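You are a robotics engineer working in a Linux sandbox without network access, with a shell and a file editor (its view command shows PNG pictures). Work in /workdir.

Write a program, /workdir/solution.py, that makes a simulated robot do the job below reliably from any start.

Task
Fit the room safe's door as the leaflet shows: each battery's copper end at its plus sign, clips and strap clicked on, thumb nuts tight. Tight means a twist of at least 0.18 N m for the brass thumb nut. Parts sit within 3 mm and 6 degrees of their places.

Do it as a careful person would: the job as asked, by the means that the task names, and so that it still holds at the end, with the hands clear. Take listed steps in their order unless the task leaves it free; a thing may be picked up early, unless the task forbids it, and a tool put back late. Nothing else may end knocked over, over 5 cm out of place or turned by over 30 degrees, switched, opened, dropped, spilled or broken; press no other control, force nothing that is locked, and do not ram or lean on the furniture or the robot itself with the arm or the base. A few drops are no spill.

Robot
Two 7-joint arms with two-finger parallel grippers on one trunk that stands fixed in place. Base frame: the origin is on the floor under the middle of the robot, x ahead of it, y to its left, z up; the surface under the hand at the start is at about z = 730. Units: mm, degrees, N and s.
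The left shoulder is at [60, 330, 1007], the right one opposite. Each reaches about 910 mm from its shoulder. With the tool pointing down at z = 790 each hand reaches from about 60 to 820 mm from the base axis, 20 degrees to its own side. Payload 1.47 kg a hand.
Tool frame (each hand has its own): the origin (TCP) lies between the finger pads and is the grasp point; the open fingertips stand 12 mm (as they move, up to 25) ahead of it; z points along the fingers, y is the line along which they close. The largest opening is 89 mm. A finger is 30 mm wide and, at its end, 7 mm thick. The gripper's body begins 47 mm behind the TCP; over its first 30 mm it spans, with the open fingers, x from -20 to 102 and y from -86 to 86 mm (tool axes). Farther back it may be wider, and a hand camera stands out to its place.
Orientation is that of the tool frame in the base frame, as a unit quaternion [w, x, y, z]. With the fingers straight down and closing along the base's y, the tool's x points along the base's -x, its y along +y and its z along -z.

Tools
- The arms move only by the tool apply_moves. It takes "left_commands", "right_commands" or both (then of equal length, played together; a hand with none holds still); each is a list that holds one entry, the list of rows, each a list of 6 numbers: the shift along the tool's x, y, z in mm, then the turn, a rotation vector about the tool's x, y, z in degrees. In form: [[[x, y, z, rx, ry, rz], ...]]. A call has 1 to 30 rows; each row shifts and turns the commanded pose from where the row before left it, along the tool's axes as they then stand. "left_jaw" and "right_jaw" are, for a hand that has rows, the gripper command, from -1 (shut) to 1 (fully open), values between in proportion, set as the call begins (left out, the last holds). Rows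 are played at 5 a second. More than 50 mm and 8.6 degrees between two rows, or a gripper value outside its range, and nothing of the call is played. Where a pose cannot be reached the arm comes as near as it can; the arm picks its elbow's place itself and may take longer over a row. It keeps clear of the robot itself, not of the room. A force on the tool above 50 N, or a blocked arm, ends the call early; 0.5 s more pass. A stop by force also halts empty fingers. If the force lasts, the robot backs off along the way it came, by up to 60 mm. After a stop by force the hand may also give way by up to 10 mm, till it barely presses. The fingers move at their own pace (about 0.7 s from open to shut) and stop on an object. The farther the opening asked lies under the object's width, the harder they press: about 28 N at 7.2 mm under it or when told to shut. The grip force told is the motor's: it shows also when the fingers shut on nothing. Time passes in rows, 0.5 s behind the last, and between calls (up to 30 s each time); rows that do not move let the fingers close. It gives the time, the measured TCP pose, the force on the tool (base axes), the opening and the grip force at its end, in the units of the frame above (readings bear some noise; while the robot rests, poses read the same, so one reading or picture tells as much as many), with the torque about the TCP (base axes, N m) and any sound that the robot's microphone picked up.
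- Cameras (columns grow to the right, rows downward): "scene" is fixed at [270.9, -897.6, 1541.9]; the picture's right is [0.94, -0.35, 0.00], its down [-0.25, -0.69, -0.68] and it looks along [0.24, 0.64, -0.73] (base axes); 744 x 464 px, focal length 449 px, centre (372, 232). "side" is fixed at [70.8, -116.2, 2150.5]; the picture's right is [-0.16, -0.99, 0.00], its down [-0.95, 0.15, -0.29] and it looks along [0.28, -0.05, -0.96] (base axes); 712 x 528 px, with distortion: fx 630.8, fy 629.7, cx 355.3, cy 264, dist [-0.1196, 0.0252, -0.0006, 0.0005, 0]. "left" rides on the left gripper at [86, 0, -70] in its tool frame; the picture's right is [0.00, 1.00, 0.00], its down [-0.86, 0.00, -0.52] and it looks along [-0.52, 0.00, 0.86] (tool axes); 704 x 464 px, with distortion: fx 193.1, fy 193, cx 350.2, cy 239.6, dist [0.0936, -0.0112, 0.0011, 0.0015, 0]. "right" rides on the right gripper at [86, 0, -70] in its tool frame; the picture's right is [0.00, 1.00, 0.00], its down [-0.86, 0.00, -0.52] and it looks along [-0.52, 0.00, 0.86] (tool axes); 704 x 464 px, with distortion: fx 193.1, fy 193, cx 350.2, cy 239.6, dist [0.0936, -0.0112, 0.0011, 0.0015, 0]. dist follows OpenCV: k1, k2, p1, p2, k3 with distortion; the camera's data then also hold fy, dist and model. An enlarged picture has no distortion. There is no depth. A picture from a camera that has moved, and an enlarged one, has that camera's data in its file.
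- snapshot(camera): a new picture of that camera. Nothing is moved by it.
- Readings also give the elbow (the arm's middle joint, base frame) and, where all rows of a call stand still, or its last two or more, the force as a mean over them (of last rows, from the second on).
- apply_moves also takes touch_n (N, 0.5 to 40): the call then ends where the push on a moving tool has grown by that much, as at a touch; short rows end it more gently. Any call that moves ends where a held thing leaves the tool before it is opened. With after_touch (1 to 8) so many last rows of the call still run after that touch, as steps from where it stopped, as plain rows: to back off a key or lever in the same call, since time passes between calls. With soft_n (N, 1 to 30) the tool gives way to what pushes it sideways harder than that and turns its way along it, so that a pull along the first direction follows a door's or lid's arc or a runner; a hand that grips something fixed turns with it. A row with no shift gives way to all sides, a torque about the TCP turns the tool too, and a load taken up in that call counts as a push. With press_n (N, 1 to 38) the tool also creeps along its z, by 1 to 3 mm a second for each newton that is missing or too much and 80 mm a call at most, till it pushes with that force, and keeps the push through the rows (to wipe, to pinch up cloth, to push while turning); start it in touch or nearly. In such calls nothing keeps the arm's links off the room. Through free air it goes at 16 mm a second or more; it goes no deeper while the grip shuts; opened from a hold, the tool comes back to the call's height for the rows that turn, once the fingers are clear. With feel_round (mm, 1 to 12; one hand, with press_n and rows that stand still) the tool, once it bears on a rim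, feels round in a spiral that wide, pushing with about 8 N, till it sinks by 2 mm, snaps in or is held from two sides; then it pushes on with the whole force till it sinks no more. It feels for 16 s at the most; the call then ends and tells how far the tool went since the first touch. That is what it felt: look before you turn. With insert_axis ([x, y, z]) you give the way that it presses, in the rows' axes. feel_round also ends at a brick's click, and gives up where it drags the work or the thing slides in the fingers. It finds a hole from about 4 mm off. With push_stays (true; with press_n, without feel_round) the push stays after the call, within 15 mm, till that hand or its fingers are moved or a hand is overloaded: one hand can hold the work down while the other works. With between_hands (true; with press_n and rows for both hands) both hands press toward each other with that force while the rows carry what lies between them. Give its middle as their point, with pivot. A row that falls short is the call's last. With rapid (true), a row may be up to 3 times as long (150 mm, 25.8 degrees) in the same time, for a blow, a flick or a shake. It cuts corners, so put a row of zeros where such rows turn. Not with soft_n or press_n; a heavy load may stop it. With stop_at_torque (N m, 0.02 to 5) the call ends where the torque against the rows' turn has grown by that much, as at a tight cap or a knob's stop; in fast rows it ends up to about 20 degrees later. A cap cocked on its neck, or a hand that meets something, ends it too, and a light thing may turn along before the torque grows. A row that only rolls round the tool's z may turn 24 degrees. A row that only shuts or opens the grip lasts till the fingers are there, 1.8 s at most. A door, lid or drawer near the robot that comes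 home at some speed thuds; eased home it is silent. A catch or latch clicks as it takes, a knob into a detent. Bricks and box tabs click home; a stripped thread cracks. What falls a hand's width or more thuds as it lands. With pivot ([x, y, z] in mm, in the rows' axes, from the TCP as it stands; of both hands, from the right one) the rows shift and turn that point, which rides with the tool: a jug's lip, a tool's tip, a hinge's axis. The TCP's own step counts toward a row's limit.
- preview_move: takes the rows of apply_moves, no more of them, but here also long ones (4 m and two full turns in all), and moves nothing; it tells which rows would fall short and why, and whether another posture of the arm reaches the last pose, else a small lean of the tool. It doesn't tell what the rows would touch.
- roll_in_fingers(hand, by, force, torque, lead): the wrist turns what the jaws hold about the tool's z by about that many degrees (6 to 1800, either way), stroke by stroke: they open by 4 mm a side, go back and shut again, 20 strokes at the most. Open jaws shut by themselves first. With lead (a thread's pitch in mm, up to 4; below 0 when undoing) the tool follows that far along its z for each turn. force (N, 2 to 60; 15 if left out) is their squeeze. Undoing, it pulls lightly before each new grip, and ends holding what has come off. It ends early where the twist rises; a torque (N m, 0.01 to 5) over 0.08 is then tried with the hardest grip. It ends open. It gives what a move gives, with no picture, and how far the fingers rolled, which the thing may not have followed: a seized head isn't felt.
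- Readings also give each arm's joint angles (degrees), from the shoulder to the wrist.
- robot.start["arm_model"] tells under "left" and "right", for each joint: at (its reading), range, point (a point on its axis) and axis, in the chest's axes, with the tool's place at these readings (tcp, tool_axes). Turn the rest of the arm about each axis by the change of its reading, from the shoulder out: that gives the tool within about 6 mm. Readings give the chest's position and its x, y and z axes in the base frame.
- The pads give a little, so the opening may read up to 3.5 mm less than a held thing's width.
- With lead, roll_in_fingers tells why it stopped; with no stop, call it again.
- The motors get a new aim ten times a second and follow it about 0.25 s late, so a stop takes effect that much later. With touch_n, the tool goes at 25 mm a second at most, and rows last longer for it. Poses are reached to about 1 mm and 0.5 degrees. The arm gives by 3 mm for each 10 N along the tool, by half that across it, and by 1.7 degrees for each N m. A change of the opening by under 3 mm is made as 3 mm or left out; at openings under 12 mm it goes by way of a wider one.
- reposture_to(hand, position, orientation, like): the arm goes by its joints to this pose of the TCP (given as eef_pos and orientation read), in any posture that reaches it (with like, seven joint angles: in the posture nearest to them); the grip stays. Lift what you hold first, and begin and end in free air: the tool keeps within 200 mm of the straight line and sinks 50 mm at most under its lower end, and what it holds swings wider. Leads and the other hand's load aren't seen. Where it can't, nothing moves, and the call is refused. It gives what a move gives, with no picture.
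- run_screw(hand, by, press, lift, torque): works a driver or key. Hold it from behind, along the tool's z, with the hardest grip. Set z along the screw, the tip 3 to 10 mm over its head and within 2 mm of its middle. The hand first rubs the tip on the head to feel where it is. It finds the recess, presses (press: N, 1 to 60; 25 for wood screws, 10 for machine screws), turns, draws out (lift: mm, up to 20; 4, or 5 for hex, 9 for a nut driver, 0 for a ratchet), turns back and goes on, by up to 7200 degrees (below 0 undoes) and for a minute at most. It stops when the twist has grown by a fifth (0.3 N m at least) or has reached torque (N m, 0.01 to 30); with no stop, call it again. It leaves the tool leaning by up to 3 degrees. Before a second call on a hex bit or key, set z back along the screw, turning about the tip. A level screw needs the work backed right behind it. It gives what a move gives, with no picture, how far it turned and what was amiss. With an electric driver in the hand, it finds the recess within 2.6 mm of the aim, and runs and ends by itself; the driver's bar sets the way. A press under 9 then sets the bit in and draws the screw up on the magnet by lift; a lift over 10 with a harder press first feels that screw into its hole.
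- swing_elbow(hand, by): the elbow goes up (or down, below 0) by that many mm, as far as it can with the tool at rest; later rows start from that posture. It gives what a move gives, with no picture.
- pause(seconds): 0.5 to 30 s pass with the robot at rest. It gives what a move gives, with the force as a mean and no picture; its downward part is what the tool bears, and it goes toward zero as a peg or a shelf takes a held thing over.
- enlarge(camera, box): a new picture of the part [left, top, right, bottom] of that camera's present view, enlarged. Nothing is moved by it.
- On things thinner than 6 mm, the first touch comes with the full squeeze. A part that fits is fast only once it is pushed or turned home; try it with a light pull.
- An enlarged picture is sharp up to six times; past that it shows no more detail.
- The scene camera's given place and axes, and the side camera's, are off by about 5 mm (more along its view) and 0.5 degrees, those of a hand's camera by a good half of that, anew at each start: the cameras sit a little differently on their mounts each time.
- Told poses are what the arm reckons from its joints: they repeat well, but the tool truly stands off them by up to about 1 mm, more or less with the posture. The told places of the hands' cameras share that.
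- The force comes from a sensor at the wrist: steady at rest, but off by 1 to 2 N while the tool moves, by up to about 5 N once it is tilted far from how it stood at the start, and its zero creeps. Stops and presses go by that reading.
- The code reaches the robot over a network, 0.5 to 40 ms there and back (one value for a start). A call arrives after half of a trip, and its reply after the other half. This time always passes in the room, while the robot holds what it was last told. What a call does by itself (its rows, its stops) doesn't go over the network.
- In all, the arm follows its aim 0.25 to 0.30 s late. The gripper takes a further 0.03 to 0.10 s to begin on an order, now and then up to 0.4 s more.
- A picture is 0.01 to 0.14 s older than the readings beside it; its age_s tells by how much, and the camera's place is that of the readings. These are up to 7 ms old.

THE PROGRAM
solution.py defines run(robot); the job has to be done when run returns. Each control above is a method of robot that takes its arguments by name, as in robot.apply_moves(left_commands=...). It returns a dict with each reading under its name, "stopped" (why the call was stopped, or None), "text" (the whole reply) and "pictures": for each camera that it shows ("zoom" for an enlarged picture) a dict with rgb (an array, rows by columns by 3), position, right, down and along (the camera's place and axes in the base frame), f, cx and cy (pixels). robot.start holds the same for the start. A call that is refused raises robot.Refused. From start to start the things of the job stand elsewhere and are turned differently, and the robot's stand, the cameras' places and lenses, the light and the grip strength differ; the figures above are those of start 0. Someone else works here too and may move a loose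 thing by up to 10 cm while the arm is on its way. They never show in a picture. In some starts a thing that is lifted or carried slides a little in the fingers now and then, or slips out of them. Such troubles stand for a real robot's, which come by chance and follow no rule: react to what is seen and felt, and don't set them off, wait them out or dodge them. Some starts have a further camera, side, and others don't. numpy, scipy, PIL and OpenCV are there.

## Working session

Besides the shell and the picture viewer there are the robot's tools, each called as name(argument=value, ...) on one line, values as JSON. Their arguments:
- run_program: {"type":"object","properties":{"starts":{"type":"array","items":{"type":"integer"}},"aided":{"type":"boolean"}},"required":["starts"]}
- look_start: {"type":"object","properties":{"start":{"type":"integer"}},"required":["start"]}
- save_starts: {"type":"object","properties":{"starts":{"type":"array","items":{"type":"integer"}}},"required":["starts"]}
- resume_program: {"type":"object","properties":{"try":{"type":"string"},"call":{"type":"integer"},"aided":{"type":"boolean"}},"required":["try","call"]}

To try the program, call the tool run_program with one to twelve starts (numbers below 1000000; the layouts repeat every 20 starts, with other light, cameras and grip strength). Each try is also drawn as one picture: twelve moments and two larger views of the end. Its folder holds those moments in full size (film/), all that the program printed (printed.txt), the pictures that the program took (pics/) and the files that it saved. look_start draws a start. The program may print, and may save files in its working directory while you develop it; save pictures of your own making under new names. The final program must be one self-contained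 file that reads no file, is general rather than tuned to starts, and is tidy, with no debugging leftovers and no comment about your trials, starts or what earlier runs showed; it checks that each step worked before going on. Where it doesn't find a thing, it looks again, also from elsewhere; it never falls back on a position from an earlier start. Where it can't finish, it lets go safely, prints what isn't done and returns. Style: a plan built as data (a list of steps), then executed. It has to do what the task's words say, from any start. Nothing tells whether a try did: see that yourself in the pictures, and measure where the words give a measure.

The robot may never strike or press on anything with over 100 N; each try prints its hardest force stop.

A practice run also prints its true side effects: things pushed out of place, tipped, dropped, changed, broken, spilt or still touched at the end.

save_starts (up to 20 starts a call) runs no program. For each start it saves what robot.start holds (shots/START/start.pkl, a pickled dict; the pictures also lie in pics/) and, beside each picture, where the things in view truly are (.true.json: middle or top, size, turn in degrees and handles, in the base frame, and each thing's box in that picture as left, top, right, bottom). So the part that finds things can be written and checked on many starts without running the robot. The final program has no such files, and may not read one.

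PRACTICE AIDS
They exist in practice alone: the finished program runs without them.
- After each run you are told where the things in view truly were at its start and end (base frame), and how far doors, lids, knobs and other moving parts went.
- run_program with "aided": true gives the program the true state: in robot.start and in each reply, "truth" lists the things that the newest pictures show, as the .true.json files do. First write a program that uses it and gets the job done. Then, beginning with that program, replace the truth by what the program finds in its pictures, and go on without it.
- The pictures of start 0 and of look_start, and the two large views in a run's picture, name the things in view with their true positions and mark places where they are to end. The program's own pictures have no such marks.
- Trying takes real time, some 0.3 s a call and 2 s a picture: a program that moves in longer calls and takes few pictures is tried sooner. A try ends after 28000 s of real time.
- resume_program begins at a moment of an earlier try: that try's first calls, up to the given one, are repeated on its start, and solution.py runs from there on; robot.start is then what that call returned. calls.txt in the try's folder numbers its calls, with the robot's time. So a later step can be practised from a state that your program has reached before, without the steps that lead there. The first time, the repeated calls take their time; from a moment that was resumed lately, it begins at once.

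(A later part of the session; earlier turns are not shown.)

```bash
cd /workdir; for s in 0 63; do echo == $s; awk '/STEP first thumb nut/{f=1} f' runs/029_start$s/notes.txt | grep -v "load\|identify" | cut -c1-200 | head -120; done
```

```text
== 0
STEP first thumb nut 66.8
 direct right 25.2 0 14 0.7 [ 528.86 -181.07  767.36] 0.0 pick 0.0 put 0.0
  [p17]  see thumb nut 0.78 [-0.01 -0.64  0.12] [0.   0.   3.09]
  grip 25.2 14 25.6 24.8 [0.0, -0.2, 0.7] [-37.1, 19.9, 19.6, 132.0, -12.9, 29.8, 19.8] [-0.58  0.16  0.33] [ 495.38 -459.36  758.87]
  [p18]  held 0.81 moved [-0.1  -0.4   0.11] [-0.01  0.    0.  ]
  door 0.83 [0.41 0.39 0.21] [0.01 0.   0.01] 730.17
  line 15.25
  door 0.83 [ 0.04 -0.07 -0.12] [ 0.02  0.01 -0.04] 729.92
  line 0.87
  down [ 0.31  0.07 -0.34] [3.3, 0.3, -2.3] 
  door 0.73 [-0.54  4.54  0.14] [-0.01  0.07  0.76] 730.13
  line 15.87
  door 0.75 [-0.05  0.05 -0.04] [-0.    0.05  0.07] 729.98
  line 0.54
TRIAL 0 [-0.  0.  0.] nut in tool [ 0.74 -0.06 28.75] [-0.07  0.2   0.06] [-0.2, -0.3, 0.6] [0.02, 0.03, 0.02] j7 -105.4 w 23.9 
   pull0 True [-0.07  0.2   0.06] [0.1, -0.2, -0.4] [0.04, 0.03, 0.01] j7 -105.4 w 23.9 
   turn 30 None [-0.17  0.2  -0.04] [-2.7, -1.9, 4.8] [0.06, 0.03, 0.01] j7 -79.2 w 23.9 
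   pull True [-0.27  0.2  -0.04] [-0.4, -0.6, 0.2] [0.05, -0.03, -0.02] j7 -79.3 w 23.9 
   back None [0.23 0.1  0.06] [-0.7, 0.2, -0.3] [0.07, 0.01, -0.01] j7 -124.2 w 23.9 
   lift None [ 0.13 -0.2  11.86] [-0.2, -0.1, -0.3] [0.01, -0.01, -0.01] j7 -125.0 w 23.9 
  door 0.76 [ 0.02 -0.07  0.  ] [-0.01  0.04  0.01] 730.0
  line 15.94
  door 0.76 [ 0.21  0.19 -0.24] [-0.01  0.04  0.01] 729.76
  line 0.51
TRIAL 1 [-0.6  -0.36  0.  ] nut in tool [ 0.74 -0.06 28.75] [-0.47 -0.18  0.19] [-0.2, 0.2, 0.2] [0.05, -0.02, 0.01] j7 -119.7 w 23.9 
   pull0 True [-0.47 -0.18  0.19] [-1.4, 0.2, -0.5] [0.07, -0.01, 0.02] j7 -119.8 w 23.9 
   turn 30 None [-0.47 -0.38  0.09] [-4.2, 0.6, 4.7] [0.01, 0.03, 0.01] j7 -93.6 w 23.9 
   pull True [-0.57 -0.38  0.09] [-1.1, 0.0, 0.2] [0.04, -0.02, -0.01] j7 -93.6 w 23.9 
   back None [-0.07 -0.38  0.19] [-1.0, 0.3, -0.4] [0.06, -0.02, -0.01] j7 -138.2 w 23.9 
   lift None [ 0.03 -0.38 12.19] [-0.3, -0.2, -0.5] [0.03, -0.05, 0.01] j7 -139.0 w 23.9 
  door 0.76 [-0.14 -0.13  0.08] [-0.    0.05  0.09] 730.04
  line 15.87
  door 0.77 [-0.46  0.29 -0.04] [-0.    0.04  0.  ] 729.97
  line 0.88
TRIAL 2 [ 0.33 -1.26  0.  ] nut in tool [ 0.74 -0.06 28.75] [-0.16  0.03  3.46] [-0.5, -0.7, 0.5] [0.03, 0.0, -0.01] j7 -121.7 w 23.9 
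   pull0 False [-0.36  0.13  7.26] [-0.1, -0.3, -0.4] [0.05, -0.01, 0.0] j7 -122.0 w 23.9 
   turn 30 None [-1.06 -0.27  0.16] [-2.3, -0.4, -1.4] [0.02, 0.0, -0.02] j7 -95.2 w 23.9 
   pull True [-1.06 -0.37  0.16] [-1.7, -0.1, -0.8] [0.03, -0.01, -0.01] j7 -95.2 w 23.9 
   back None [-0.16 -0.07  0.66] [-0.5, 0.1, -0.2] [0.02, -0.01, -0.2] j7 -139.9 w 24.3 
   lift stopped in row 4 (right hand): the force on the tool changed by as much as was asked; the commanded pose now lies on the row's line, as far along as the tool got [0.04 0.03 0.76] [-0.2, -0.2, 
  roll None 1210.0 [523.9, -183.9, 793.9] [27.4, 19.4, -10.1, 123.4, 5.7, 38.8, 135.9] 
  roll None 950.0 [524.5, -183.0, 791.0] [49.5, 22.8, -32.8, 123.4, 20.9, 39.4, 174.9] 
  roll the twist at the wrist rose to the torque asked for 219.0 [523.9, -182.3, 790.8] [52.4, 23.5, -35.4, 123.4, 21.8, 39.5, 74.2] 
  [p27]  door 0.82 [ 0.35 -0.29  0.2 ] [-0.02  0.01 -0.1 ] 730.2
  seated 0.71 [ 0.08 -0.05  0.43] [-0.39 -0.18 -0.  ]
STEP second thumb nut 306.8
 direct right 25.2 0 14 6.1 [ 666.99 -168.55  767.43] 0.0 pick 0.0 put 0.0
  [p28]  see thumb nut 0.76 [ 0.53 -0.98  0.02] [-0.   -0.01 -0.  ]
  grip 25.2 14 26.0 26.9 [-0.5, -0.1, -0.1] [2.6, 60.3, -22.5, 62.8, 22.6, 60.6, -20.6] [0.88 0.59 0.  ] [ 734.02 -453.09  758.7 ]
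  [p29]  held 0.85 moved [-0.11  0.3   0.18] [0.   0.01 0.  ]
  door 0.81 [-0.4  -0.18 -0.22] [ 0.   -0.01  0.01] 729.81
  line 14.52
  door 0.81 [ 0.13 -0.04 -0.1 ] [-0.01  0.03 -0.06] 729.87
  line 0.55
  down [-0.13  0.15 -0.22] [-1.1, -0.7, -0.1] 
  door 0.76 [0.44 0.36 0.17] [0.02 0.02 0.01] 730.15
  line 15.84
  door 0.81 [ 0.23 -0.39  0.23] [-0.01 -0.02 -0.03] 730.25
  line 0.83
TRIAL 0 [-0. -0.  0.] nut in tool [-0.65  0.08 28.54] [-0.26 -0.05 -0.09] [-0.6, -0.1, -0.1] [-0.01, -0.07, 0.0] j7 -109.5 w 26.0 
   pull0 True [-0.26 -0.05 -0.09] [-0.6, 0.0, -0.9] [-0.02, -0.06, 0.0] j7 -109.5 w 26.0 
   turn 30 None [ 0.14  0.15 -0.19] [-2.0, -0.3, 3.0] [0.01, -0.09, 0.01] j7 -81.4 w 26.0 
   pull True [ 0.04  0.15 -0.19] [-0.3, -0.2, 0.1] [0.02, -0.09, -0.03] j7 -81.3 w 26.0 
   back None [ 0.04 -0.15 -0.09] [-0.5, -0.3, -0.7] [0.04, -0.05, 0.0] j7 -126.7 w 26.0 
   lift None [-0.36 -0.45 12.11] [-0.4, -0.2, -0.6] [0.02, -0.06, 0.0] j7 -126.5 w 26.0 
  door 0.8 [ 0.07  0.48 -0.03] [-0.    0.01  0.01] 730.01
  line 15.65
  door 0.82 [-0.08  0.08 -0.05] [-0.01  0.01  0.04] 729.96
  line 0.56
TRIAL 1 [-0.69  0.09  0.  ] nut in tool [-0.65  0.08 28.54] [0.34 0.54 0.06] [-0.4, -0.3, -0.3] [0.05, -0.08, 0.0] j7 -120.9 w 26.0 
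   pull0 True [0.34 0.54 0.06] [-0.7, -0.2, -1.0] [0.03, -0.08, 0.0] j7 -120.8 w 26.0 
   turn 30 None [ 0.64  0.84 -0.14] [-2.9, -1.0, 4.7] [-0.03, -0.01, 0.02] j7 -92.9 w 26.0 
   pull True [ 0.64  0.84 -0.14] [-0.3, -0.2, 0.1] [0.05, -0.05, -0.02] j7 -92.9 w 26.0 
   back None [ 0.14  0.04 -0.04] [-0.1, 0.0, -0.3] [0.03, -0.05, 0.0] j7 -137.6 w 26.0 
   lift None [-0.46 -0.36 11.86] [-0.3, -0.2, -1.0] [0.03, -0.05, -0.01] j7 -137.7 w 26.0 
  door 0.8 [-0.18  0.15  0.1 ] [-0.    0.01 -0.03] 730.09
  line 15.86
  door 0.8 [ 0.28 -0.24 -0.08] [-0.01  0.    0.  ] 729.93
  line 0.74
TRIAL 2 [ 0.92 -0.92  0.  ] nut in tool [-0.65  0.08 28.54] [-0.93 -1.2   0.06] [0.1, -0.2, -0.4] [-0.03, 0.0, -0.01] j7 -121.7 w 26.0 
   pull0 True [-0.73 -0.8   0.96] [-1.3, -1.7, -0.6] [-0.01, -0.03, 0.0] j7 -121.6 w 26.0 
   turn 30 None [-0.53 -1.    0.26] [-4.8, -2.9, 4.4] [-0.01, -0.02, 0.02] j7 -93.9 w 26.0 
   pull True [-0.53 -1.    0.26] [-0.8, -0.9, -0.4] [-0.01, -0.08, -0.03] j7 -93.9 w 26.0 
   back None [-0.73 -1.2   0.36] [-2.0, -1.9, 0.4] [-0.03, -0.01, -0.02] j7 -138.6 w 26.0 
   lift None [-0.83 -0.1  12.26] [-0.3, -0.3, -0.9] [0.03, -0.05, 0.0] j7 -138.7 w 26.0 
  door 0.81 [-0.13  0.11 -0.11] [-0.01  0.    0.01] 729.88
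  line 16.15
  door 0.82 [ 0.03  0.14 -0.  ] [-0.    0.   -0.01] 729.98
  line 0.46
TRIAL 3 [-0.  0.  0.] nut in tool [-0.65  0.08 28.54] [-0.08 -0.01  0.26] [-0.3, -0.2, -0.4] [0.02, -0.1, 0.0] j7 -121.9 w 26.0 
   pull0 True [ 0.02 -0.01  0.46] [-0.3, -0.1, -1.0] [0.02, -0.05, -0.01] j7 -121.9 w 26.0 
   turn 30 None [0.32 0.29 0.06] [-2.5, -0.7, 4.6] [-0.06, 0.02, 0.01] j7 -94.2 w 26.0 
   pull True [0.32 0.29 0.06] [0.0, 0.0, 0.1] [-0.03, -0.04, -0.04] j7 -94.2 w 26.0 
   back None [-0.18 -0.11  0.16] [-0.7, -0.3, -0.1] [0.0, -0.09, -0.02] j7 -139.3 w 26.0 
   lift None [ 0.32 -0.81 12.16] [-0.4, -0.2, -1.0] [0.03, -0.07, -0.01] j7 -139.6 w 26.0 
  door 0.78 [ 0.01  0.19 -0.08] [-0.01  0.01  0.02] 729.92
  line 15.94
  door 0.81 [-0.13 -0.15 -0.03] [-0.    0.01  0.02] 729.96
  line 0.55
TRIAL 4 [0.69 1.66 0.  ] nut in tool [-0.65  0.08 28.54] [0.15 0.08 4.06] [-0.6, -0.2, -0.2] [-0.01, -0.07, -0.01] j7 -121.3 w 26.0 
   pull0 False [0.15 0.38 8.16] [-0.4, 0.0, -1.0] [0.0, -0.06, -0.02] j7 -121.4 w 26.0 
   turn 30 None [1.35 1.18 4.16] [0.8, 0.2, 2.8] [-0.01, -0.15, 0.0] j7 -93.7 w 26.0 
   pull False [-0.35 -0.22  4.36] [-0.5, -0.2, -0.9] [0.03, -0.09, -0.01] j7 -93.8 w 26.0 
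   turn 60 None [1.45 1.28 4.16] [-0.4, 0.6, 3.8] [0.01, -0.1, -0.01] j7 -66.1 w 26.0 
   pull False [-0.05  0.48  4.66] [-0.6, 0.0, -1.0] [-0.01, -0.1, 0.01] j7 -66.1 w 26.0 
   turn 120 None [ 2.75 -0.42  0.06] [1.5, -1.5, 4.4] [-0.01, -0.16, 0.01] j7 -11.8 w 26.0 
   pull True [ 2.65 -0.42  0.06] [2.9, -0.7, -0.8] [0.0, -0.15, 0.03] j7 -11.7 w 26.0 
  roll None 1090.0 [667.0, -168.6, 793.5] [38.3, 46.7, -31.7, 85.2, 28.2, 55.9, 167.2] 
  roll None 890.0 [667.5, -168.4, 791.0] [35.8, 45.4, -27.9, 86.4, 25.4, 53.7, 159.2] 
  roll the twist at the wrist rose to the torque asked for 147.0 [666.5, -168.7, 790.5] [28.9, 43.0, -18.3, 87.3, 16.7, 51.5, 112.6] 
  [p42]  door 0.79 [-0.18  0.18 -0.07] [-0.02  0.01  0.07] 729.93
  seated 0.77 [0.11 0.01 0.42] [-0.12 -0.03  0.  ]
  [p43]  [p44]  door 0.79 [0.33 0.06 0.05] [-0.01  0.03  0.04] 730.04
  seated 0.6 [-0.48 -1.4  -0.11] [-0.16 -1.88 -0.  ]
  door 0.79 [ 0.01 -0.   -0.03] [-0.01  0.03  0.  ] 729.98
  seated 0.87 [ 0.2  -0.06  0.4 ] [ 0.34 -0.72 -0.  ]
  door 0.79 [ 0.    0.   -0.05] [-0.01  0.03  0.  ] 729.96
  seated 0.76 [-0.1  -0.02  0.48] [ 0.24 -0.22  0.  ]
The safe's door is fitted.
MEM 221 MB cpu 21
== 63
STEP first thumb nut 66.7
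 direct right 25.2 0 14 0.2 [ 514.43 -284.72  767.41] 0.0 pick 0.0 put 0.0
  [p17]  see thumb nut 0.67 [-0.12  1.15  0.11] [ 0.    0.01 -0.  ]
  grip 25.2 14 23.9 28.1 [-0.1, 0.2, 0.0] [-18.7, 29.7, -9.1, 114.5, 7.5, 36.2, -2.5] [0.61 0.14 0.15] [ 529.49 -574.94  758.75]
  [p18]  held 0.75 moved [-0.4  -0.33  0.38] [ 0.01  0.02 -0.  ]
  door 0.8 [-0.22  0.33  0.27] [-0.02  0.06 -0.01] 730.28
  line 15.62
  door 0.8 [ 0.19 -0.07 -0.21] [0.   0.02 0.01] 729.83
  line 0.33
  down [ 0.29  0.03 -0.28] [0.2, 0.0, 0.2] 
  door 0.69 [1.37 1.49 0.17] [-0.   -0.01 -0.07] 730.15
  line 15.75
  door 0.69 [ 0.12  0.13 -0.05] [ 0.   -0.03  0.05] 729.97
  line 0.83
TRIAL 0 [-0.  0.  0.] nut in tool [-0.74 -0.04 28.6 ] [ 0.47  0.09 -0.11] [0.2, 0.0, 0.1] [0.02, -0.02, 0.01] j7 -115.9 w 23.9 
   pull0 True [ 0.57 -0.01 -0.11] [-0.8, 0.1, -0.7] [-0.03, -0.1, -0.01] j7 -116.3 w 23.9 
   turn 30 None [ 0.17 -0.11 -0.11] [-1.9, -1.1, 4.6] [0.05, 0.02, 0.02] j7 -88.2 w 23.9 
   pull True [ 0.17 -0.11 -0.11] [0.1, -0.2, -0.5] [0.02, 0.01, -0.02] j7 -88.3 w 23.9 
   back None [ 0.07  0.19 -0.01] [2.7, 0.1, 0.4] [0.0, -0.07, -0.01] j7 -135.6 w 23.9 
   lift None [-0.93  0.29 10.79] [0.1, 0.1, -0.7] [0.0, 0.0, -0.01] j7 -136.9 w 23.9 
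  door 0.69 [-0.13 -0.04 -0.06] [ 0.01 -0.02 -0.04] 729.94
  line 15.29
  door 0.71 [ 0.18 -0.06  0.12] [-0.   -0.02 -0.  ] 730.12
  line 0.45
TRIAL 1 [-0.6  -0.36  0.  ] nut in tool [-0.74 -0.04 28.6 ] [ 0.92 -0.2  -0.13] [-0.1, -0.1, 0.1] [0.01, -0.01, 0.0] j7 -119.4 w 23.9 
   pull0 True [ 0.92 -0.2  -0.13] [-0.2, -0.2, -0.5] [0.03, 0.0, -0.01] j7 -119.4 w 23.9 
   turn 30 None [ 0.62 -0.4  -0.23] [-2.2, -0.2, 5.0] [0.05, 0.03, 0.02] j7 -90.8 w 23.9 
   pull True [ 0.52 -0.4  -0.23] [-0.1, -0.3, -0.3] [0.08, -0.01, -0.03] j7 -90.8 w 23.9 
   back None [ 0.62 -0.3  -0.13] [0.3, 0.1, -0.4] [0.01, 0.0, -0.01] j7 -138.0 w 23.9 
   lift None [ 0.02 -0.1  11.97] [0.1, -0.4, -0.6] [0.06, 0.02, -0.01] j7 -139.2 w 23.9 
  door 0.68 [ 0.05 -0.12 -0.26] [0.01 0.   0.01] 729.76
  line 15.83
  door 0.7 [0.04 0.2  0.06] [ 0.   -0.01 -0.04] 730.02
  line 1.18
TRIAL 2 [ 0.33 -1.26  0.  ] nut in tool [-0.74 -0.04 28.6 ] [ 1.04  0.26 -0.21] [0.5, 0.0, 0.0] [0.02, -0.09, 0.01] j7 -119.7 w 23.9 
   pull0 True [ 1.04  0.26 -0.21] [0.7, 0.0, 0.1] [0.03, -0.05, 0.01] j7 -119.7 w 23.9 
   turn 30 None [ 0.74  0.06 -0.31] [-2.5, -1.0, 7.2] [0.09, 0.08, 0.02] j7 -91.6 w 23.9 
   pull True [ 0.74  0.06 -0.31] [0.5, -0.3, 0.7] [0.07, -0.02, -0.02] j7 -91.7 w 23.9 
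   back None [0.74 0.26 0.19] [2.3, 1.0, -0.7] [0.06, -0.03, -0.01] j7 -139.2 w 23.9 
   lift None [-0.26  0.26 11.39] [0.2, 0.0, -0.5] [0.0, 0.03, 0.0] j7 -139.7 w 23.9 
  door 0.71 [ 0.16 -0.46  0.02] [ 0.01  0.   -0.1 ] 730.02
  line 15.58
  door 0.71 [-0.06 -0.33 -0.14] [ 0.01 -0.01 -0.02] 729.86
  line 0.58
TRIAL 3 [-0. -0.  0.] nut in tool [-0.74 -0.04 28.6 ] [ 0.54 -0.15 -0.39] [0.4, 0.0, 0.0] [0.03, -0.02, 0.0] j7 -119.6 w 23.9 
   pull0 True [ 0.64 -0.15 -0.29] [-0.1, 0.0, -0.6] [0.03, -0.02, 0.01] j7 -119.6 w 23.9 
   turn 30 None [ 0.24 -0.25 -0.39] [-1.6, -1.1, 4.6] [0.02, 0.09, 0.01] j7 -91.2 w 23.9 
   pull True [ 0.24 -0.25 -0.39] [0.0, -0.2, -0.3] [0.02, 0.0, -0.03] j7 -91.3 w 23.9 
   back None [ 0.24  0.15 -0.09] [1.3, -0.4, -0.1] [0.05, -0.05, -0.01] j7 -138.6 w 23.9 
   lift None [-0.06  0.25 12.31] [0.0, -0.1, -0.5] [0.02, 0.0, -0.01] j7 -139.9 w 23.9 
  door 0.71 [ 0.11 -0.06  0.05] [ 0.    0.   -0.05] 730.03
  line 15.96
  door 0.7 [-0.12 -0.29 -0.02] [ 0.01 -0.01  0.01] 729.99
  line 0.47
TRIAL 4 [-1.64  0.74  0.  ] nut in tool [-0.74 -0.04 28.6 ] [ 0.04 -1.02 -0.21] [-0.1, -0.7, 0.0] [0.03, 0.01, -0.02] j7 -118.9 w 23.9 
   pull0 True [ 0.04 -1.02 -0.21] [-0.3, -0.8, -0.2] [0.02, -0.03, -0.02] j7 -118.9 w 23.9 
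   turn 30 None [-0.26 -1.22 -0.31] [-4.6, -4.2, 6.3] [-0.08, 0.13, 0.02] j7 -91.0 w 23.9 
   pull True [-0.26 -1.22 -0.31] [-1.5, -2.4, 1.0] [-0.02, -0.02, 0.01] j7 -90.8 w 23.9 
  roll None 1160.0 [515.2, -284.7, 792.8] [26.1, 15.2, -20.2, 131.2, 9.7, 34.6, 157.0] 
  roll None 900.0 [514.8, -284.1, 789.8] [27.3, 15.3, -21.1, 132.1, 9.9, 33.0, 157.7] 
  roll the twist at the wrist rose to the torque asked for 96.0 [514.4, -284.5, 788.1] [22.9, 15.1, -16.8, 132.3, 7.7, 32.4, 35.5] 
  [p31]  door 0.7 [-0.44 -0.87  0.07] [ 0.01 -0.01  0.11] 730.08
  seated 0.71 [0.07 0.02 0.14] [-0.2  -0.13  0.  ]
STEP second thumb nut 307.2
 direct right 25.2 0 14 0.5 [ 370.2  -285.82  767.41] 0.0 pick 0.0 put 0.0
  [p32]  see thumb nut 0.7 [-0.3   0.75  0.1 ] [-0.    0.01  0.  ]
  grip 25.2 14 23.9 22.8 [0.5, 0.0, 0.1] [-0.5, 30.7, -14.3, 113.6, 11.9, 37.1, -22.1] [-0.55  0.23  0.09] [ 576.65 -461.43  758.71]
  [p33]  held 0.79 moved [-0.59 -0.09  0.46] [-0.03  0.   -0.  ]
  door 0.81 [-1.77 -1.18 -0.07] [-0.01 -0.01  0.11] 729.94
  line 15.16
  door 0.9 [ 0.15 -0.39 -0.15] [-0.02  0.   -0.02] 729.85
  line 0.33
  down [ 0.31 -0.   -0.52] [0.2, -0.3, 0.4] 
  door 0.67 [ 1.    1.68 -0.44] [ 0.08  0.04 -0.11] 729.55
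  line 16.24
  door 0.65 [-0.01  0.08 -0.18] [ 0.04  0.04 -0.  ] 729.74
  line 0.63
TRIAL 0 [-0. -0.  0.] nut in tool [ 0.27 -0.04 28.44] [ 0.84 -0.1  -0.79] [0.5, -0.2, 0.1] [0.04, 0.01, 0.01] j7 -115.9 w 23.9 
   pull0 True [ 0.84 -0.1  -0.79] [0.4, -0.4, -0.1] [0.05, 0.0, 0.01] j7 -115.9 w 23.9 
   turn 30 None [ 0.04 -0.8  -0.79] [-1.4, -1.8, 5.0] [0.1, 0.06, 0.03] j7 -86.6 w 23.9 
   pull True [ 0.04 -0.8  -0.79] [0.5, -0.3, 0.1] [0.04, 0.04, -0.02] j7 -86.5 w 23.9 
   back None [ 0.84 -0.   -0.59] [1.0, 0.5, -0.4] [0.01, 0.06, 0.0] j7 -134.7 w 23.9 
   lift None [ 0.14 -0.2  11.51] [0.3, -0.1, -0.7] [0.03, 0.04, 0.0] j7 -134.2 w 23.9 
  door 0.67 [0.18 0.22 0.49] [ 0.11  0.02 -0.04] 730.44
  line 15.71
  door 0.68 [-0.17 -0.29 -0.09] [0.08 0.01 0.03] 729.97
  line 0.3
TRIAL 1 [-0.69  0.09  0.  ] nut in tool [ 0.27 -0.04 28.44] [ 0.24 -0.47 -0.62] [0.0, -0.3, 0.2] [0.03, 0.02, 0.0] j7 -121.5 w 23.9 
   pull0 True [ 0.44 -0.47 -0.52] [0.4, -0.3, -0.8] [0.06, 0.06, -0.01] j7 -121.5 w 23.9 
   turn 30 None [-0.26 -0.97 -0.62] [-3.3, -2.7, 6.7] [0.04, 0.1, 0.02] j7 -92.6 w 23.9 
   pull True [-0.16 -1.17 -0.72] [0.3, 0.1, 0.0] [0.01, 0.05, -0.03] j7 -92.7 w 23.9 
   back None [ 0.14  0.13 -0.62] [0.4, -0.2, -0.3] [0.04, 0.05, -0.01] j7 -141.3 w 23.9 
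   lift None [ 0.44  0.13 11.28] [0.3, -0.2, -0.9] [0.05, 0.04, 0.0] j7 -140.3 w 23.9 
  door 0.66 [ 0.04 -0.35  0.12] [ 0.11  0.02 -0.1 ] 730.11
  line 15.76
  door 0.65 [-0.21  0.1   0.06] [0.08 0.02 0.03] 730.07
  line 0.28
TRIAL 2 [ 0.92 -0.92  0.  ] nut in tool [ 0.27 -0.04 28.44] [0.01 0.9  3.26] [0.6, -0.4, 0.5] [0.06, 0.02, 0.0] j7 -121.1 w 23.9 
   pull0 False [-0.29  0.6   6.86] [0.5, -0.1, -0.5] [0.03, 0.07, -0.01] j7 -120.9 w 23.9 
   turn 30 None [ 0.51 -0.   -0.64] [-2.3, -1.3, 9.0] [0.02, 0.12, 0.03] j7 -93.6 w 23.9 
   pull True [ 0.51 -0.   -0.64] [0.9, 0.0, 0.9] [0.04, 0.05, -0.01] j7 -93.6 w 23.9 
   back None [ 1.21  0.5  -0.44] [2.6, 3.0, -0.7] [0.14, 0.0, -0.01] j7 -142.1 w 23.9 
   lift None [ 0.11 -0.   11.16] [0.5, -0.2, -0.5] [0.03, 0.07, -0.01] j7 -141.1 w 23.9 
  door 0.68 [ 0.51 -0.29  0.22] [0.12 0.02 0.02] 730.22
  line 15.84
  door 0.7 [ 0.02 -0.35 -0.32] [ 0.04  0.03 -0.01] 729.7
  line 0.98
TRIAL 3 [-0.  0.  0.] nut in tool [ 0.27 -0.04 28.44] [ 0.64  0.02 -0.68] [0.5, 0.0, 0.3] [-0.02, 0.04, -0.01] j7 -121.9 w 23.9 
   pull0 True [ 0.64  0.02 -0.68] [0.4, 0.0, -0.3] [0.0, 0.01, -0.01] j7 -121.9 w 23.9 
   turn 30 None [ 0.24 -0.28 -0.78] [-1.7, -1.5, 6.2] [0.0, 0.1, 0.02] j7 -92.1 w 23.9 
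   pull True [ 0.24 -0.28 -0.78] [0.7, -0.2, 0.2] [-0.01, 0.05, -0.03] j7 -92.2 w 23.9 
   back None [ 0.74  0.12 -0.48] [2.8, 1.7, -0.7] [0.08, -0.02, 0.0] j7 -140.4 w 23.9 
   lift None [-0.16 -0.08 11.12] [0.4, -0.3, -0.5] [0.06, 0.06, -0.01] j7 -139.6 w 23.9 
  door 0.68 [-0.03  0.09  0.44] [ 0.12  0.01 -0.02] 730.38
  line 16.24
  door 0.66 [ 0.11 -0.02 -0.05] [0.07 0.03 0.03] 730.0
  line 0.88
TRIAL 4 [0.69 1.66 0.  ] nut in tool [ 0.27 -0.04 28.44] [0.37 0.24 3.37] [0.6, -0.2, 0.1] [0.02, 0.03, -0.01] j7 -121.7 w 23.9 
   pull0 False [0.27 0.24 6.87] [0.3, -0.2, -0.3] [0.05, 0.04, 0.0] j7 -121.8 w 23.9 
   turn 30 None [ 0.77 -0.06  3.27] [0.6, -0.1, 4.4] [0.06, 0.04, 0.0] j7 -93.1 w 23.9 
```

```bash
cd /workdir && awk '/STEP second thumb nut/{f=1} f' runs/029_start63/notes.txt | grep -v "load\|identify" | cut -c1-220 | sed -n 58,85p; for s in 62 11; do echo == $s; awk '/STEP first thumb nut/{f=1} f' runs/029_start$s/notes.txt | grep -v "load\|identify\|^  line\|^  door\|   back\|  lift None" | cut -c1-190 | head -75; done
```

```text
   pull True [ 0.37 -0.26  3.27] [0.4, -0.3, 0.5] [0.0, 0.09, -0.01] j7 -93.0 w 23.9 
  roll the grip shut on nothing 260.0 [371.9, -286.0, 796.8] [11.3, -9.3, -3.4, 160.0, -1.7, 29.4, -15.7] 
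second thumb nut: the thumb nut didn't get tight (the grip shut on nothing)
STEP second thumb nut 415.3
second thumb nut: there is no way to take the thumb nut
STEP second thumb nut 439.2
second thumb nut: there is no way to take the thumb nut
STEP second thumb nut 489.2
  [p56]  [p57]  [p58]  [p59]  [p60]  [p61]survey [('door', array([ 439., -258.]), 0.69), ('leaflet', array([ 752., -264.]), 0.78), ('battery rack', array([526.,   7.]), 0.67)]
second thumb nut: there is no way to take the thumb nut
STEP second thumb nut 557.5
second thumb nut: there is no way to take the thumb nut
STEP second thumb nut 603.6
second thumb nut: there is no way to take the thumb nut
STEP second thumb nut 677.9
  [p80]  [p81]  [p82]  [p83]  [p84]  [p85]survey [('door', array([ 438., -258.]), 0.69), ('leaflet', array([ 753., -265.]), 0.77), ('battery rack', array([526.,   7.]), 0.67)]
second thumb nut: there is no way to take the thumb nut
STEP second thumb nut 744.5
second thumb nut: there is no way to take the thumb nut
STEP second thumb nut 789.9
second thumb nut: there is no way to take the thumb nut
Not done: second thumb nut
MEM 246 MB cpu 311
== 62
STEP first thumb nut 68.2
 direct right 25.2 0 14 0.6 [ 535.52 -252.7   767.46] 0.0 pick 0.0 put 0.0
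  [p17]  see thumb nut 0.71 [4.97 3.15 0.09] [-0.  0.  0.]
  grip 25.2 14 25.2 24.3 [0.1, 0.1, 0.6] [-12.9, 36.4, 5.1, 102.4, -4.7, 41.1, -5.5] [ 0.48 -0.17  0.56] [ 630.52 -414.33  758.74]
  [p18]  held 0.82 moved [-0.17 -0.26  0.22] [-0.    0.03  0.  ]
  down [-1.    0.13  0.04] [0.0, 0.6, 0.9] 
TRIAL 0 [-0.  0.  0.] nut in tool [-0.91 -0.04 30.03] [ 0.35 -0.57 -0.88] [-0.5, 0.1, 0.5] [-0.01, -0.05, -0.02] j7 -114.1 w 24.1 
   pull0 True [ 0.35 -0.57 -0.88] [-0.3, 0.5, 0.0] [-0.06, -0.03, -0.03] j7 -114.0 w 24.1 
   turn 30 None [ 0.35 -0.57 -0.98] [-4.1, -1.4, 5.6] [-0.01, 0.05, 0.01] j7 -86.3 w 24.1 
   pull True [ 0.25 -0.57 -0.98] [-0.6, 0.1, 0.8] [0.01, -0.05, -0.03] j7 -86.2 w 24.1 
TRIAL 1 [-0.6  -0.36  0.  ] nut in tool [-0.91 -0.04 30.03] [-0.16 -1.03 -0.85] [0.3, 0.2, 0.8] [-0.15, 0.01, -0.03] j7 -120.3 w 24.1 
   pull0 True [-0.16 -1.03 -0.85] [0.3, -0.2, 0.0] [-0.12, -0.01, -0.02] j7 -120.3 w 24.1 
   turn 30 None [-0.16 -0.93 -1.05] [-2.4, -3.0, 4.9] [-0.08, 0.0, 0.01] j7 -92.6 w 24.1 
   pull True [-0.16 -1.03 -1.05] [-1.3, -1.2, 1.4] [-0.08, -0.02, -0.01] j7 -92.8 w 24.1 
TRIAL 2 [ 0.33 -1.26  0.  ] nut in tool [-0.91 -0.04 30.03] [0.21 0.52 2.98] [0.7, -0.1, 0.5] [-0.04, 0.0, 0.0] j7 -120.6 w 24.1 
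   pull0 False [0.31 0.62 6.78] [0.0, 0.3, 0.0] [-0.04, 0.0, 0.0] j7 -121.0 w 24.1 
   turn 30 None [ 0.61 -0.08  1.38] [1.5, -0.3, 0.9] [-0.05, -0.14, 0.0] j7 -92.0 w 24.1 
   pull False [0.01 0.42 5.18] [0.0, 0.2, -0.1] [-0.02, 0.0, -0.01] j7 -92.2 w 24.1 
   turn 60 None [1.11 0.12 1.38] [1.3, -0.4, -0.5] [-0.02, -0.04, 0.01] j7 -64.1 w 24.1 
   pull False [0.71 0.22 4.88] [0.0, 0.4, -0.3] [-0.06, 0.0, -0.01] j7 -64.3 w 24.1 
   turn 120 None [ 1.41  0.02 -1.22] [-1.3, -0.8, 4.6] [-0.02, 0.06, 0.03] j7 -7.9 w 24.1 
   pull True [ 1.41  0.02 -1.22] [0.0, -0.1, 0.0] [0.01, 0.01, -0.02] j7 -8.1 w 24.1 
TRIAL 3 [-0. -0.  0.] nut in tool [-0.91 -0.04 30.03] [-0.02 -0.23 -0.94] [0.2, 0.5, 0.7] [-0.1, 0.0, -0.02] j7 -120.3 w 24.1 
   pull0 True [-0.02 -0.23 -0.94] [-0.5, 0.7, 0.0] [-0.1, -0.07, -0.02] j7 -120.3 w 24.1 
   turn 30 None [ 0.08 -0.23 -1.04] [-3.9, -0.9, 5.3] [-0.09, 0.03, 0.02] j7 -92.3 w 24.1 
   pull True [ 0.08 -0.23 -1.04] [-0.1, 0.6, 0.4] [-0.07, 0.01, -0.03] j7 -92.2 w 24.1 
TRIAL 4 [-1.64  0.74  0.  ] nut in tool [-0.91 -0.04 30.03] [0.78 0.22 3.31] [-0.1, 0.5, 1.1] [-0.1, 0.02, -0.01] j7 -120.8 w 24.1 
   pull0 False [-0.02 -0.48  6.91] [-0.5, 0.6, 0.1] [-0.09, -0.07, 0.0] j7 -121.2 w 24.1 
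   turn 30 None [0.98 0.12 3.01] [-0.6, 0.1, 4.2] [-0.15, -0.05, 0.0] j7 -91.9 w 24.1 
   pull False [0.08 0.22 5.21] [-0.4, 0.6, 0.3] [-0.08, -0.06, 0.0] j7 -92.4 w 24.1 
   turn 60 None [1.48 0.72 3.01] [0.0, 1.0, 3.8] [-0.06, 0.02, -0.01] j7 -63.5 w 24.1 
   pull False [0.38 0.42 5.51] [-0.1, 1.0, -0.3] [-0.14, -0.02, -0.01] j7 -64.0 w 24.1 
   turn 120 None [ 2.08 -0.28  2.71] [0.9, 1.0, 3.9] [-0.16, -0.09, 0.0] j7 -7.3 w 24.1 
   pull False [ 0.88 -0.08  5.41] [-0.2, 0.6, 0.1] [-0.08, -0.03, 0.0] j7 -8.1 w 24.1 
   turn 180 None [ 1.78 -1.48  3.01] [1.1, 0.8, 3.8] [-0.1, -0.04, 0.01] j7 48.8 w 24.1 
   pull False [ 0.58 -1.88  4.81] [0.0, 0.6, 0.2] [-0.08, -0.01, -0.01] j7 48.5 w 24.1 
   turn 270 None [-0.92 -1.58  2.61] [-0.1, -1.2, 2.8] [-0.15, -0.05, 0.0] j7 134.4 w 24.1 
   pull False [-1.02 -0.98  5.81] [-0.1, 0.5, 0.1] [-0.06, -0.02, 0.0] j7 134.6 w 24.1 
  roll None 960.0 [533.7, -252.6, 799.1] [59.9, 27.5, -52.3, 124.1, 33.6, 43.5, 175.1] 
  roll None 900.0 [534.7, -252.9, 798.2] [57.7, 26.5, -50.2, 124.4, 33.0, 42.5, 176.1] 
  roll the twist at the wrist rose to the torque asked for 364.0 [534.4, -253.0, 796.9] [29.0, 18.4, -20.3, 125.8, 12.6, 37.4, 38.8] 
  [p31]  door 0.88 [ 0.66  0.85 -0.37] [-0.    0.05 -0.27] 729.59
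  seated 0.65 [-0.14 -0.32  0.35] [ 0.17 -0.68 -0.  ]
STEP second thumb nut 354.3
 direct right 25.2 0 14 1.1 [ 392.73 -230.5   767.34] 0.0 pick 0.0 put 0.0
  [p32]  see thumb nut 0.77 [-0.82  1.66  0.01] [-0.  0. -0.]
  grip 25.2 14 25.9 26.6 [-0.3, 0.8, 0.6] [16.0, 39.1, -21.5, 101.0, 19.5, 43.6, 44.7] [-0.14  0.02  0.65] [ 638.04 -359.82  758.75]
  [p33]  held 0.81 moved [-0.02  0.09  0.07] [ 0.   -0.01  0.  ]
  down [-0.26 -0.24 -0.36] [-0.2, 0.8, 1.2] 
TRIAL 0 [-0. -0.  0.] nut in tool [-0.34  0.01 29.43] [-0.04 -0.13 -0.09] [0.2, 0.2, 0.8] [-0.08, 0.06, 0.02] j7 -120.0 w 25.5 
   pull0 True [-0.04 -0.13 -0.09] [0.1, 0.8, 0.8] [-0.18, 0.07, 0.02] j7 -119.9 w 25.5 
   turn 30 None [-0.04 -0.13 -0.29] [-0.8, 0.5, 3.8] [-0.14, 0.03, 0.03] j7 -90.0 w 25.5 
   pull True [-0.04 -0.13 -0.29] [0.0, 0.9, 0.2] [-0.1, 0.0, -0.02] j7 -90.3 w 25.5 
TRIAL 1 [-0.69  0.09  0.  ] nut in tool [-0.34  0.01 29.43] [-0.56  0.19 -0.17] [0.3, 0.6, 0.9] [-0.13, 0.04, -0.01] j7 -119.8 w 25.5 
   pull0 True [-0.46  0.19 -0.17] [-0.4, 0.2, 0.1] [-0.2, 0.13, 0.0] j7 -119.8 w 25.5 
   turn 30 None [-0.26  0.19 -0.27] [-3.4, -1.9, 4.4] [-0.09, -0.02, 0.0] j7 -91.2 w 25.5 
   pull True [-0.26  0.19 -0.27] [-0.6, 0.8, 0.8] [-0.12, -0.05, -0.03] j7 -91.3 w 25.5 
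TRIAL 2 [ 0.92 -0.92  0.  ] nut in tool [-0.34  0.01 29.43] [0.7  0.6  0.21] [0.2, 1.1, 1.4] [-0.08, -0.05, 0.0] j7 -120.4 w 25.5 
   pull0 True [0.7  0.6  0.21] [0.2, 1.2, 0.7] [-0.07, -0.08, 0.0] j7 -120.4 w 25.5 
   turn 30 None [1.   0.7  0.11] [-0.3, 2.3, 5.8] [-0.1, -0.02, 0.02] j7 -91.0 w 25.5 
   pull True [1.   0.7  0.11] [0.5, 1.4, 1.4] [-0.09, -0.05, -0.02] j7 -90.9 w 25.5 
TRIAL 3 [-0.  0.  0.] nut in tool [-0.34  0.01 29.43] [-0.42  0.36  3.28] [-0.7, 0.6, 1.0] [-0.12, 0.01, -0.01] j7 -121.0 w 25.5 
   pull0 False [-0.12 -0.04  7.58] [-0.3, 1.0, 0.2] [-0.15, -0.03, -0.01] j7 -120.9 w 25.5 
   turn 30 None [ 1.08 -0.04  3.98] [-0.6, -0.1, 4.0] [-0.09, -0.02, -0.01] j7 -91.1 w 25.5 
   pull True [ 1.08 -0.04  3.98] [-0.4, 1.1, 1.5] [-0.15, -0.06, -0.01] j7 -91.1 w 25.5 
TRIAL 4 [0.69 1.66 0.  ] nut in tool [-0.34  0.01 29.43] [ 0.43 -0.42  4.08] [-0.5, 0.7, 1.3] [-0.08, -0.01, -0.01] j7 -121.9 w 25.5 
   pull0 False [ 0.23 -0.32  7.58] [-0.1, 0.8, 0.4] [-0.12, -0.01, -0.01] j7 -121.7 w 25.5 
   turn 30 None [0.63 0.58 4.18] [-1.2, -0.1, 5.5] [-0.1, 0.05, 0.0] j7 -90.8 w 25.5 
   pull True [0.53 0.48 4.18] [0.0, 0.8, 0.9] [-0.12, 0.0, -0.01] j7 -90.8 w 25.5 
  roll the grip shut on nothing 250.0 [394.7, -229.1, 810.6] [18.4, -5.6, -1.6, 152.8, -0.6, 33.0, -21.3] 
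second thumb nut: the thumb nut didn't get tight (the grip shut on nothing)
STEP second thumb nut 463.1
  [p51]  [p52]  [p53]  [p54]  [p55]  [p56]survey [('door', array([ 466., -219.]), 0.71), ('leaflet', array([ 809., -215.]), 0.82), ('battery rack', array([568.,  50.]), 0.73), ('thumb nut', 
 ferry right 25.2 130 5 296.5 [410.81 -14.91 747.79] 68.0 pick 30.0 put 63.0
  [p65]  see thumb nut 0.79 [ 0.04 -0.05  0.39] [-0.09  0.76 -0.47]
== 11
STEP first thumb nut 62.9
 direct right 25.2 0 14 0.1 [ 421.16 -390.66  767.42] 0.0 pick 0.0 put 0.0
  [p17]  see thumb nut 0.73 [1.62 0.49 0.2 ] [ 0.  0. -6.]
  grip 25.2 14 25.6 25.6 [-0.2, 0.0, -0.1] [-22.7, 29.5, -5.6, 114.6, 5.0, 35.7, 4.4] [-0.61  0.15 -0.42] [ 529.11 -580.15  758.82]
  [p18]  held 0.78 moved [-0.03 -0.54  0.13] [ 0.    0.02 -0.  ]
  down [ 0.34 -0.   -0.21] [0.2, -0.3, 0.4] 
TRIAL 0 [-0.  0.  0.] nut in tool [ 0.09  0.01 28.3 ] [-0.27 -0.19  0.2 ] [-0.3, 0.1, 0.0] [-0.01, -0.04, -0.01] j7 -119.9 w 25.3 
   pull0 True [-0.27 -0.19  0.2 ] [-0.5, 0.4, -0.4] [-0.04, -0.06, -0.02] j7 -119.8 w 25.3 
   turn 30 None [-0.77 -0.29 -0.  ] [-2.7, 0.2, 5.3] [0.01, 0.02, 0.03] j7 -90.1 w 25.3 
   pull True [-0.77 -0.29 -0.  ] [-0.1, 0.1, -0.3] [0.0, 0.0, -0.02] j7 -90.1 w 25.3 
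TRIAL 1 [-0.6  -0.36  0.  ] nut in tool [ 0.09  0.01 28.3 ] [ 0.33 -0.08  0.2 ] [-0.7, 0.2, -0.3] [0.03, -0.1, -0.08] j7 -120.1 w 24.8 
   pull0 True [ 0.33 -0.08  0.2 ] [-0.7, 0.1, -0.9] [0.03, -0.12, -0.09] j7 -120.2 w 24.8 
   turn 30 None [ 0.03 -0.28  0.1 ] [-3.2, 0.0, 4.9] [0.01, -0.01, 0.01] j7 -90.0 w 24.0 
   pull True [ 0.03 -0.28  0.1 ] [-0.6, 0.3, -0.8] [-0.02, -0.06, -0.03] j7 -90.1 w 24.0 
TRIAL 2 [ 0.33 -1.26  0.  ] nut in tool [ 0.09  0.01 28.3 ] [0.71 0.2  0.  ] [0.5, 0.0, 0.4] [-0.01, -0.06, -0.02] j7 -120.1 w 24.0 
   pull0 True [0.71 0.2  0.  ] [0.2, -0.1, -0.1] [0.02, -0.09, -0.01] j7 -120.2 w 24.0 
   turn 30 None [ 0.41  0.1  -0.1 ] [0.5, 1.4, 4.6] [0.0, 0.01, 0.02] j7 -90.7 w 24.0 
   pull True [ 0.41  0.1  -0.1 ] [0.3, 0.1, -0.1] [-0.01, -0.01, -0.03] j7 -90.7 w 24.0 
TRIAL 3 [-0. -0.  0.] nut in tool [ 0.09  0.01 28.3 ] [-0.18 -0.07  0.21] [-0.4, -0.2, 0.4] [0.03, -0.04, 0.0] j7 -119.4 w 24.0 
   pull0 True [-0.18 -0.07  0.21] [-0.5, 0.0, -0.4] [0.03, -0.06, -0.01] j7 -119.4 w 24.0 
   turn 30 None [-0.48 -0.17  0.11] [-4.0, 0.2, 6.9] [0.07, -0.11, 0.02] j7 -90.0 w 24.0 
   pull True [-0.48 -0.17  0.11] [-0.6, 0.0, 0.1] [-0.01, -0.09, -0.01] j7 -90.0 w 24.0 
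TRIAL 4 [-1.64  0.74  0.  ] nut in tool [ 0.09  0.01 28.3 ] [-0.26  0.48  3.83] [-0.1, -0.1, -0.5] [0.01, -0.05, 0.0] j7 -119.7 w 24.0 
   pull0 False [-0.26  0.48  7.63] [0.3, -0.1, -0.7] [0.0, 0.02, -0.01] j7 -119.7 w 24.0 
   turn 30 None [ 0.64 -0.52  3.93] [0.1, 0.5, 3.6] [-0.02, -0.07, 0.0] j7 -89.4 w 24.0 
   pull False [-0.86 -0.12  5.63] [0.0, -0.1, -0.4] [0.01, -0.01, -0.02] j7 -89.4 w 24.0 
   turn 60 None [ 0.94 -0.22  3.83] [-0.6, -1.0, 4.6] [-0.03, -0.03, 0.0] j7 -58.9 w 24.0 
   pull True [ 0.44 -0.12  3.83] [0.1, 0.0, 0.5] [-0.01, -0.01, -0.01] j7 -58.9 w 24.0 
  roll the grip shut on nothing 210.0 [423.1, -388.8, 796.3] [-7.2, 0.2, -2.1, 149.5, 0.0, 30.8, -28.9] 
first thumb nut: the thumb nut didn't get tight (the grip shut on nothing)
STEP first thumb nut 178.1
 ferry right 25.2 20 5 64.6 [ 484.71 -374.9   730.  ] 0.0 pick 29.0 put 20.0
  [p36]  see thumb nut 0.76 [ 0.33  0.42 -0.09] [-0.11 -0.21  0.22]
  grip 25.2 5 24.0 27.1 [-0.8, 0.1, 0.1] [-26.4, 2.7, 25.7, 155.1, -85.7, 22.9, 3.3] [ 0.08 -0.67  0.35] [ 423.52 -355.33  771.65]
  [p37]  held 0.83 moved [ 0.11 -0.13  0.04] [ 0.84  0.3  -0.19]
 direct right 25.2 0 14 0.2 [ 421.2  -390.51  767.37] 0.0 pick 0.0 put 0.0
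  [p39]  see thumb nut 0.78 [ 0.7  -0.8   0.11] [-0. -0. -0.]
  grip 25.2 14 24.0 23.2 [-0.3, 0.0, -0.2] [-25.9, 16.0, 18.9, 138.2, -11.2, 26.9, 2.2] [ 0.19  0.4  -0.79] [ 484.01 -374.1   758.79]
  [p40]  held 0.82 moved [-0.02  0.12  0.1 ] [-0.01 -0.02  0.  ]
  down [-0.14  0.56 -0.28] [0.4, 0.1, 0.1] 
TRIAL 0 [-0.  0.  0.] nut in tool [-0.23  0.05 27.79] [-0.16 -0.09 -0.39] [-0.5, 0.2, 0.2] [-0.02, -0.04, 0.0] j7 -119.6 w 24.0 
   pull0 True [-0.16 -0.09 -0.39] [-0.1, 0.1, -0.4] [0.01, 0.01, 0.0] j7 -119.6 w 24.0 
   turn 30 None [-0.36 -0.09 -0.49] [-2.7, 0.5, 4.7] [0.01, -0.05, 0.02] j7 -90.0 w 24.0 
   pull True [-0.36 -0.09 -0.49] [-0.3, 0.2, -0.5] [-0.01, -0.05, -0.03] j7 -90.0 w 24.0 
TRIAL 1 [-0.6  -0.36  0.  ] nut in tool [-0.23  0.05 27.79] [ 0.17 -0.68 -0.44] [0.0, -0.6, 0.3] [0.03, -0.04, 0.0] j7 -119.5 w 24.0 
   pull0 True [ 0.17 -0.68 -0.44] [0.2, -0.5, -0.1] [0.0, -0.03, -0.01] j7 -119.5 w 24.0 
   turn 30 None [ 0.07 -0.58 -0.54] [-2.0, -1.6, 7.2] [-0.01, 0.03, 0.02] j7 -88.9 w 24.0 
   pull True [ 0.07 -0.58 -0.54] [0.3, -0.2, 0.2] [-0.03, -0.06, -0.02] j7 -89.0 w 24.0 
TRIAL 2 [ 0.33 -1.26  0.  ] nut in tool [-0.23  0.05 27.79] [ 0.76 -0.16 -0.48] [0.5, 0.1, 0.4] [-0.01, -0.08, 0.01] j7 -120.3 w 24.0 
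   pull0 True [ 0.76 -0.16 -0.48] [0.4, 0.2, -0.2] [-0.01, -0.11, 0.01] j7 -120.3 w 24.0 
   turn 30 None [ 0.66 -0.06 -0.58] [-0.4, 1.4, 4.5] [0.1, -0.2, 0.02] j7 -89.6 w 24.0 
   pull True [ 0.66 -0.06 -0.58] [-0.5, -0.4, 0.4] [0.06, -0.28, -0.02] j7 -89.5 w 24.0 
TRIAL 3 [-0. -0.  0.] nut in tool [-0.23  0.05 27.79] [ 0.02  0.2  -0.4 ] [-0.1, 0.1, -0.1] [-0.03, -0.01, 0.0] j7 -119.8 w 24.0 
   pull0 True [ 0.02  0.2  -0.4 ] [-0.1, 0.1, -0.5] [-0.01, 0.0, 0.01] j7 -119.8 w 24.0 
   turn 30 None [-0.28  0.1  -0.5 ] [-2.2, 0.6, 4.6] [0.01, -0.01, 0.02] j7 -89.8 w 24.0 
   pull True [-0.28  0.1  -0.5 ] [-0.1, 0.1, -0.1] [0.01, -0.03, -0.03] j7 -89.7 w 24.0 
TRIAL 4 [-1.64  0.74  0.  ] nut in tool [-0.23  0.05 27.79] [-0.41 -1.2   3.2 ] [-0.7, -0.5, 0.3] [0.0, -0.05, 0.01] j7 -119.1 w 24.0 
   pull0 False [ 0.69 -0.3   6.9 ] [0.1, -0.3, -0.2] [0.05, -0.02, 0.0] j7 -119.1 w 24.0 
   turn 30 None [1.29 0.1  3.6 ] [0.5, -1.1, 3.9] [-0.02, -0.03, 0.01] j7 -88.1 w 24.0 
   pull True [0.89 0.4  3.6 ] [-0.4, 0.2, 0.4] [0.04, -0.04, 0.0] j7 -88.0 w 24.0 
  roll the grip shut on nothing 240.0 [421.1, -389.4, 796.3] [-14.8, -0.1, 5.4, 149.7, 0.5, 30.9, -28.1] 
first thumb nut: the thumb nut didn't get tight (the grip shut on nothing)
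STEP first thumb nut 354.0
 ferry right 25.2 90 9 91.1 [ 482.76 -371.52  734.44] 35.0 pick 1.0 put 55.0
  [p58]  see thumb nut 0.76 [ 0.09 -0.06  0.31] [ 0.14  0.48 -0.08]
  grip 25.2 9 24.0 26.8 [0.0, 0.2, 0.0] [-17.8, 3.9, 14.6, 150.7, -5.1, 26.0, -110.2] [-0.22  0.44 -0.65] [ 423.12 -351.04  773.65]
  [p59]  held 0.75 moved [-0.16 -0.17  0.19] [-0.12  0.27 -0.03]
  missed [  3.4  -10.37  23.88] [-2.76 14.05 14.97] time: 427.2 | left_eef_pos: [359.6, 480.2, 1087.1] | left_orientation: [0.0, 0.976, 0.216, 0.001] | left_contact_force: [-0.1, 0.2, 1.0] |
  missed [  2.4  -10.27  21.18] [-3.11 12.54 13.46] time: 428.0 | left_eef_pos: [359.5, 480.1, 1087.1] | left_orientation: [0.0, 0.976, 0.216, 0.001] | left_contact_force: [-0.2, 0.3, 1.0] |
  unwind [-172.5, -8.3, 169.8, 118.3, 176.2, -41.2, -166.4] [154.0, -327.0, 1289.1] [452.3, -365.5, 891.7]
first thumb nut: the right arm didn't get there (out of reach)
STEP first thumb nut 435.4
  [p61]  [p62]  [p63]  [p64]  [p65]  [p66]survey [('door', array([ 349., -358.]), 0.71), ('leaflet', array([ 702., -311.]), 0.79), ('battery rack', array([455., -43.]), 0.66), ('thumb nut', 
 direct right 25.2 0 14 0.2 [ 417.31 -391.82  767.48] 0.0 pick 0.0 put 0.0
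  [p72]  see thumb nut 0.8 [0.31 0.08 0.09] [ 0.01 -0.01  3.09]
```

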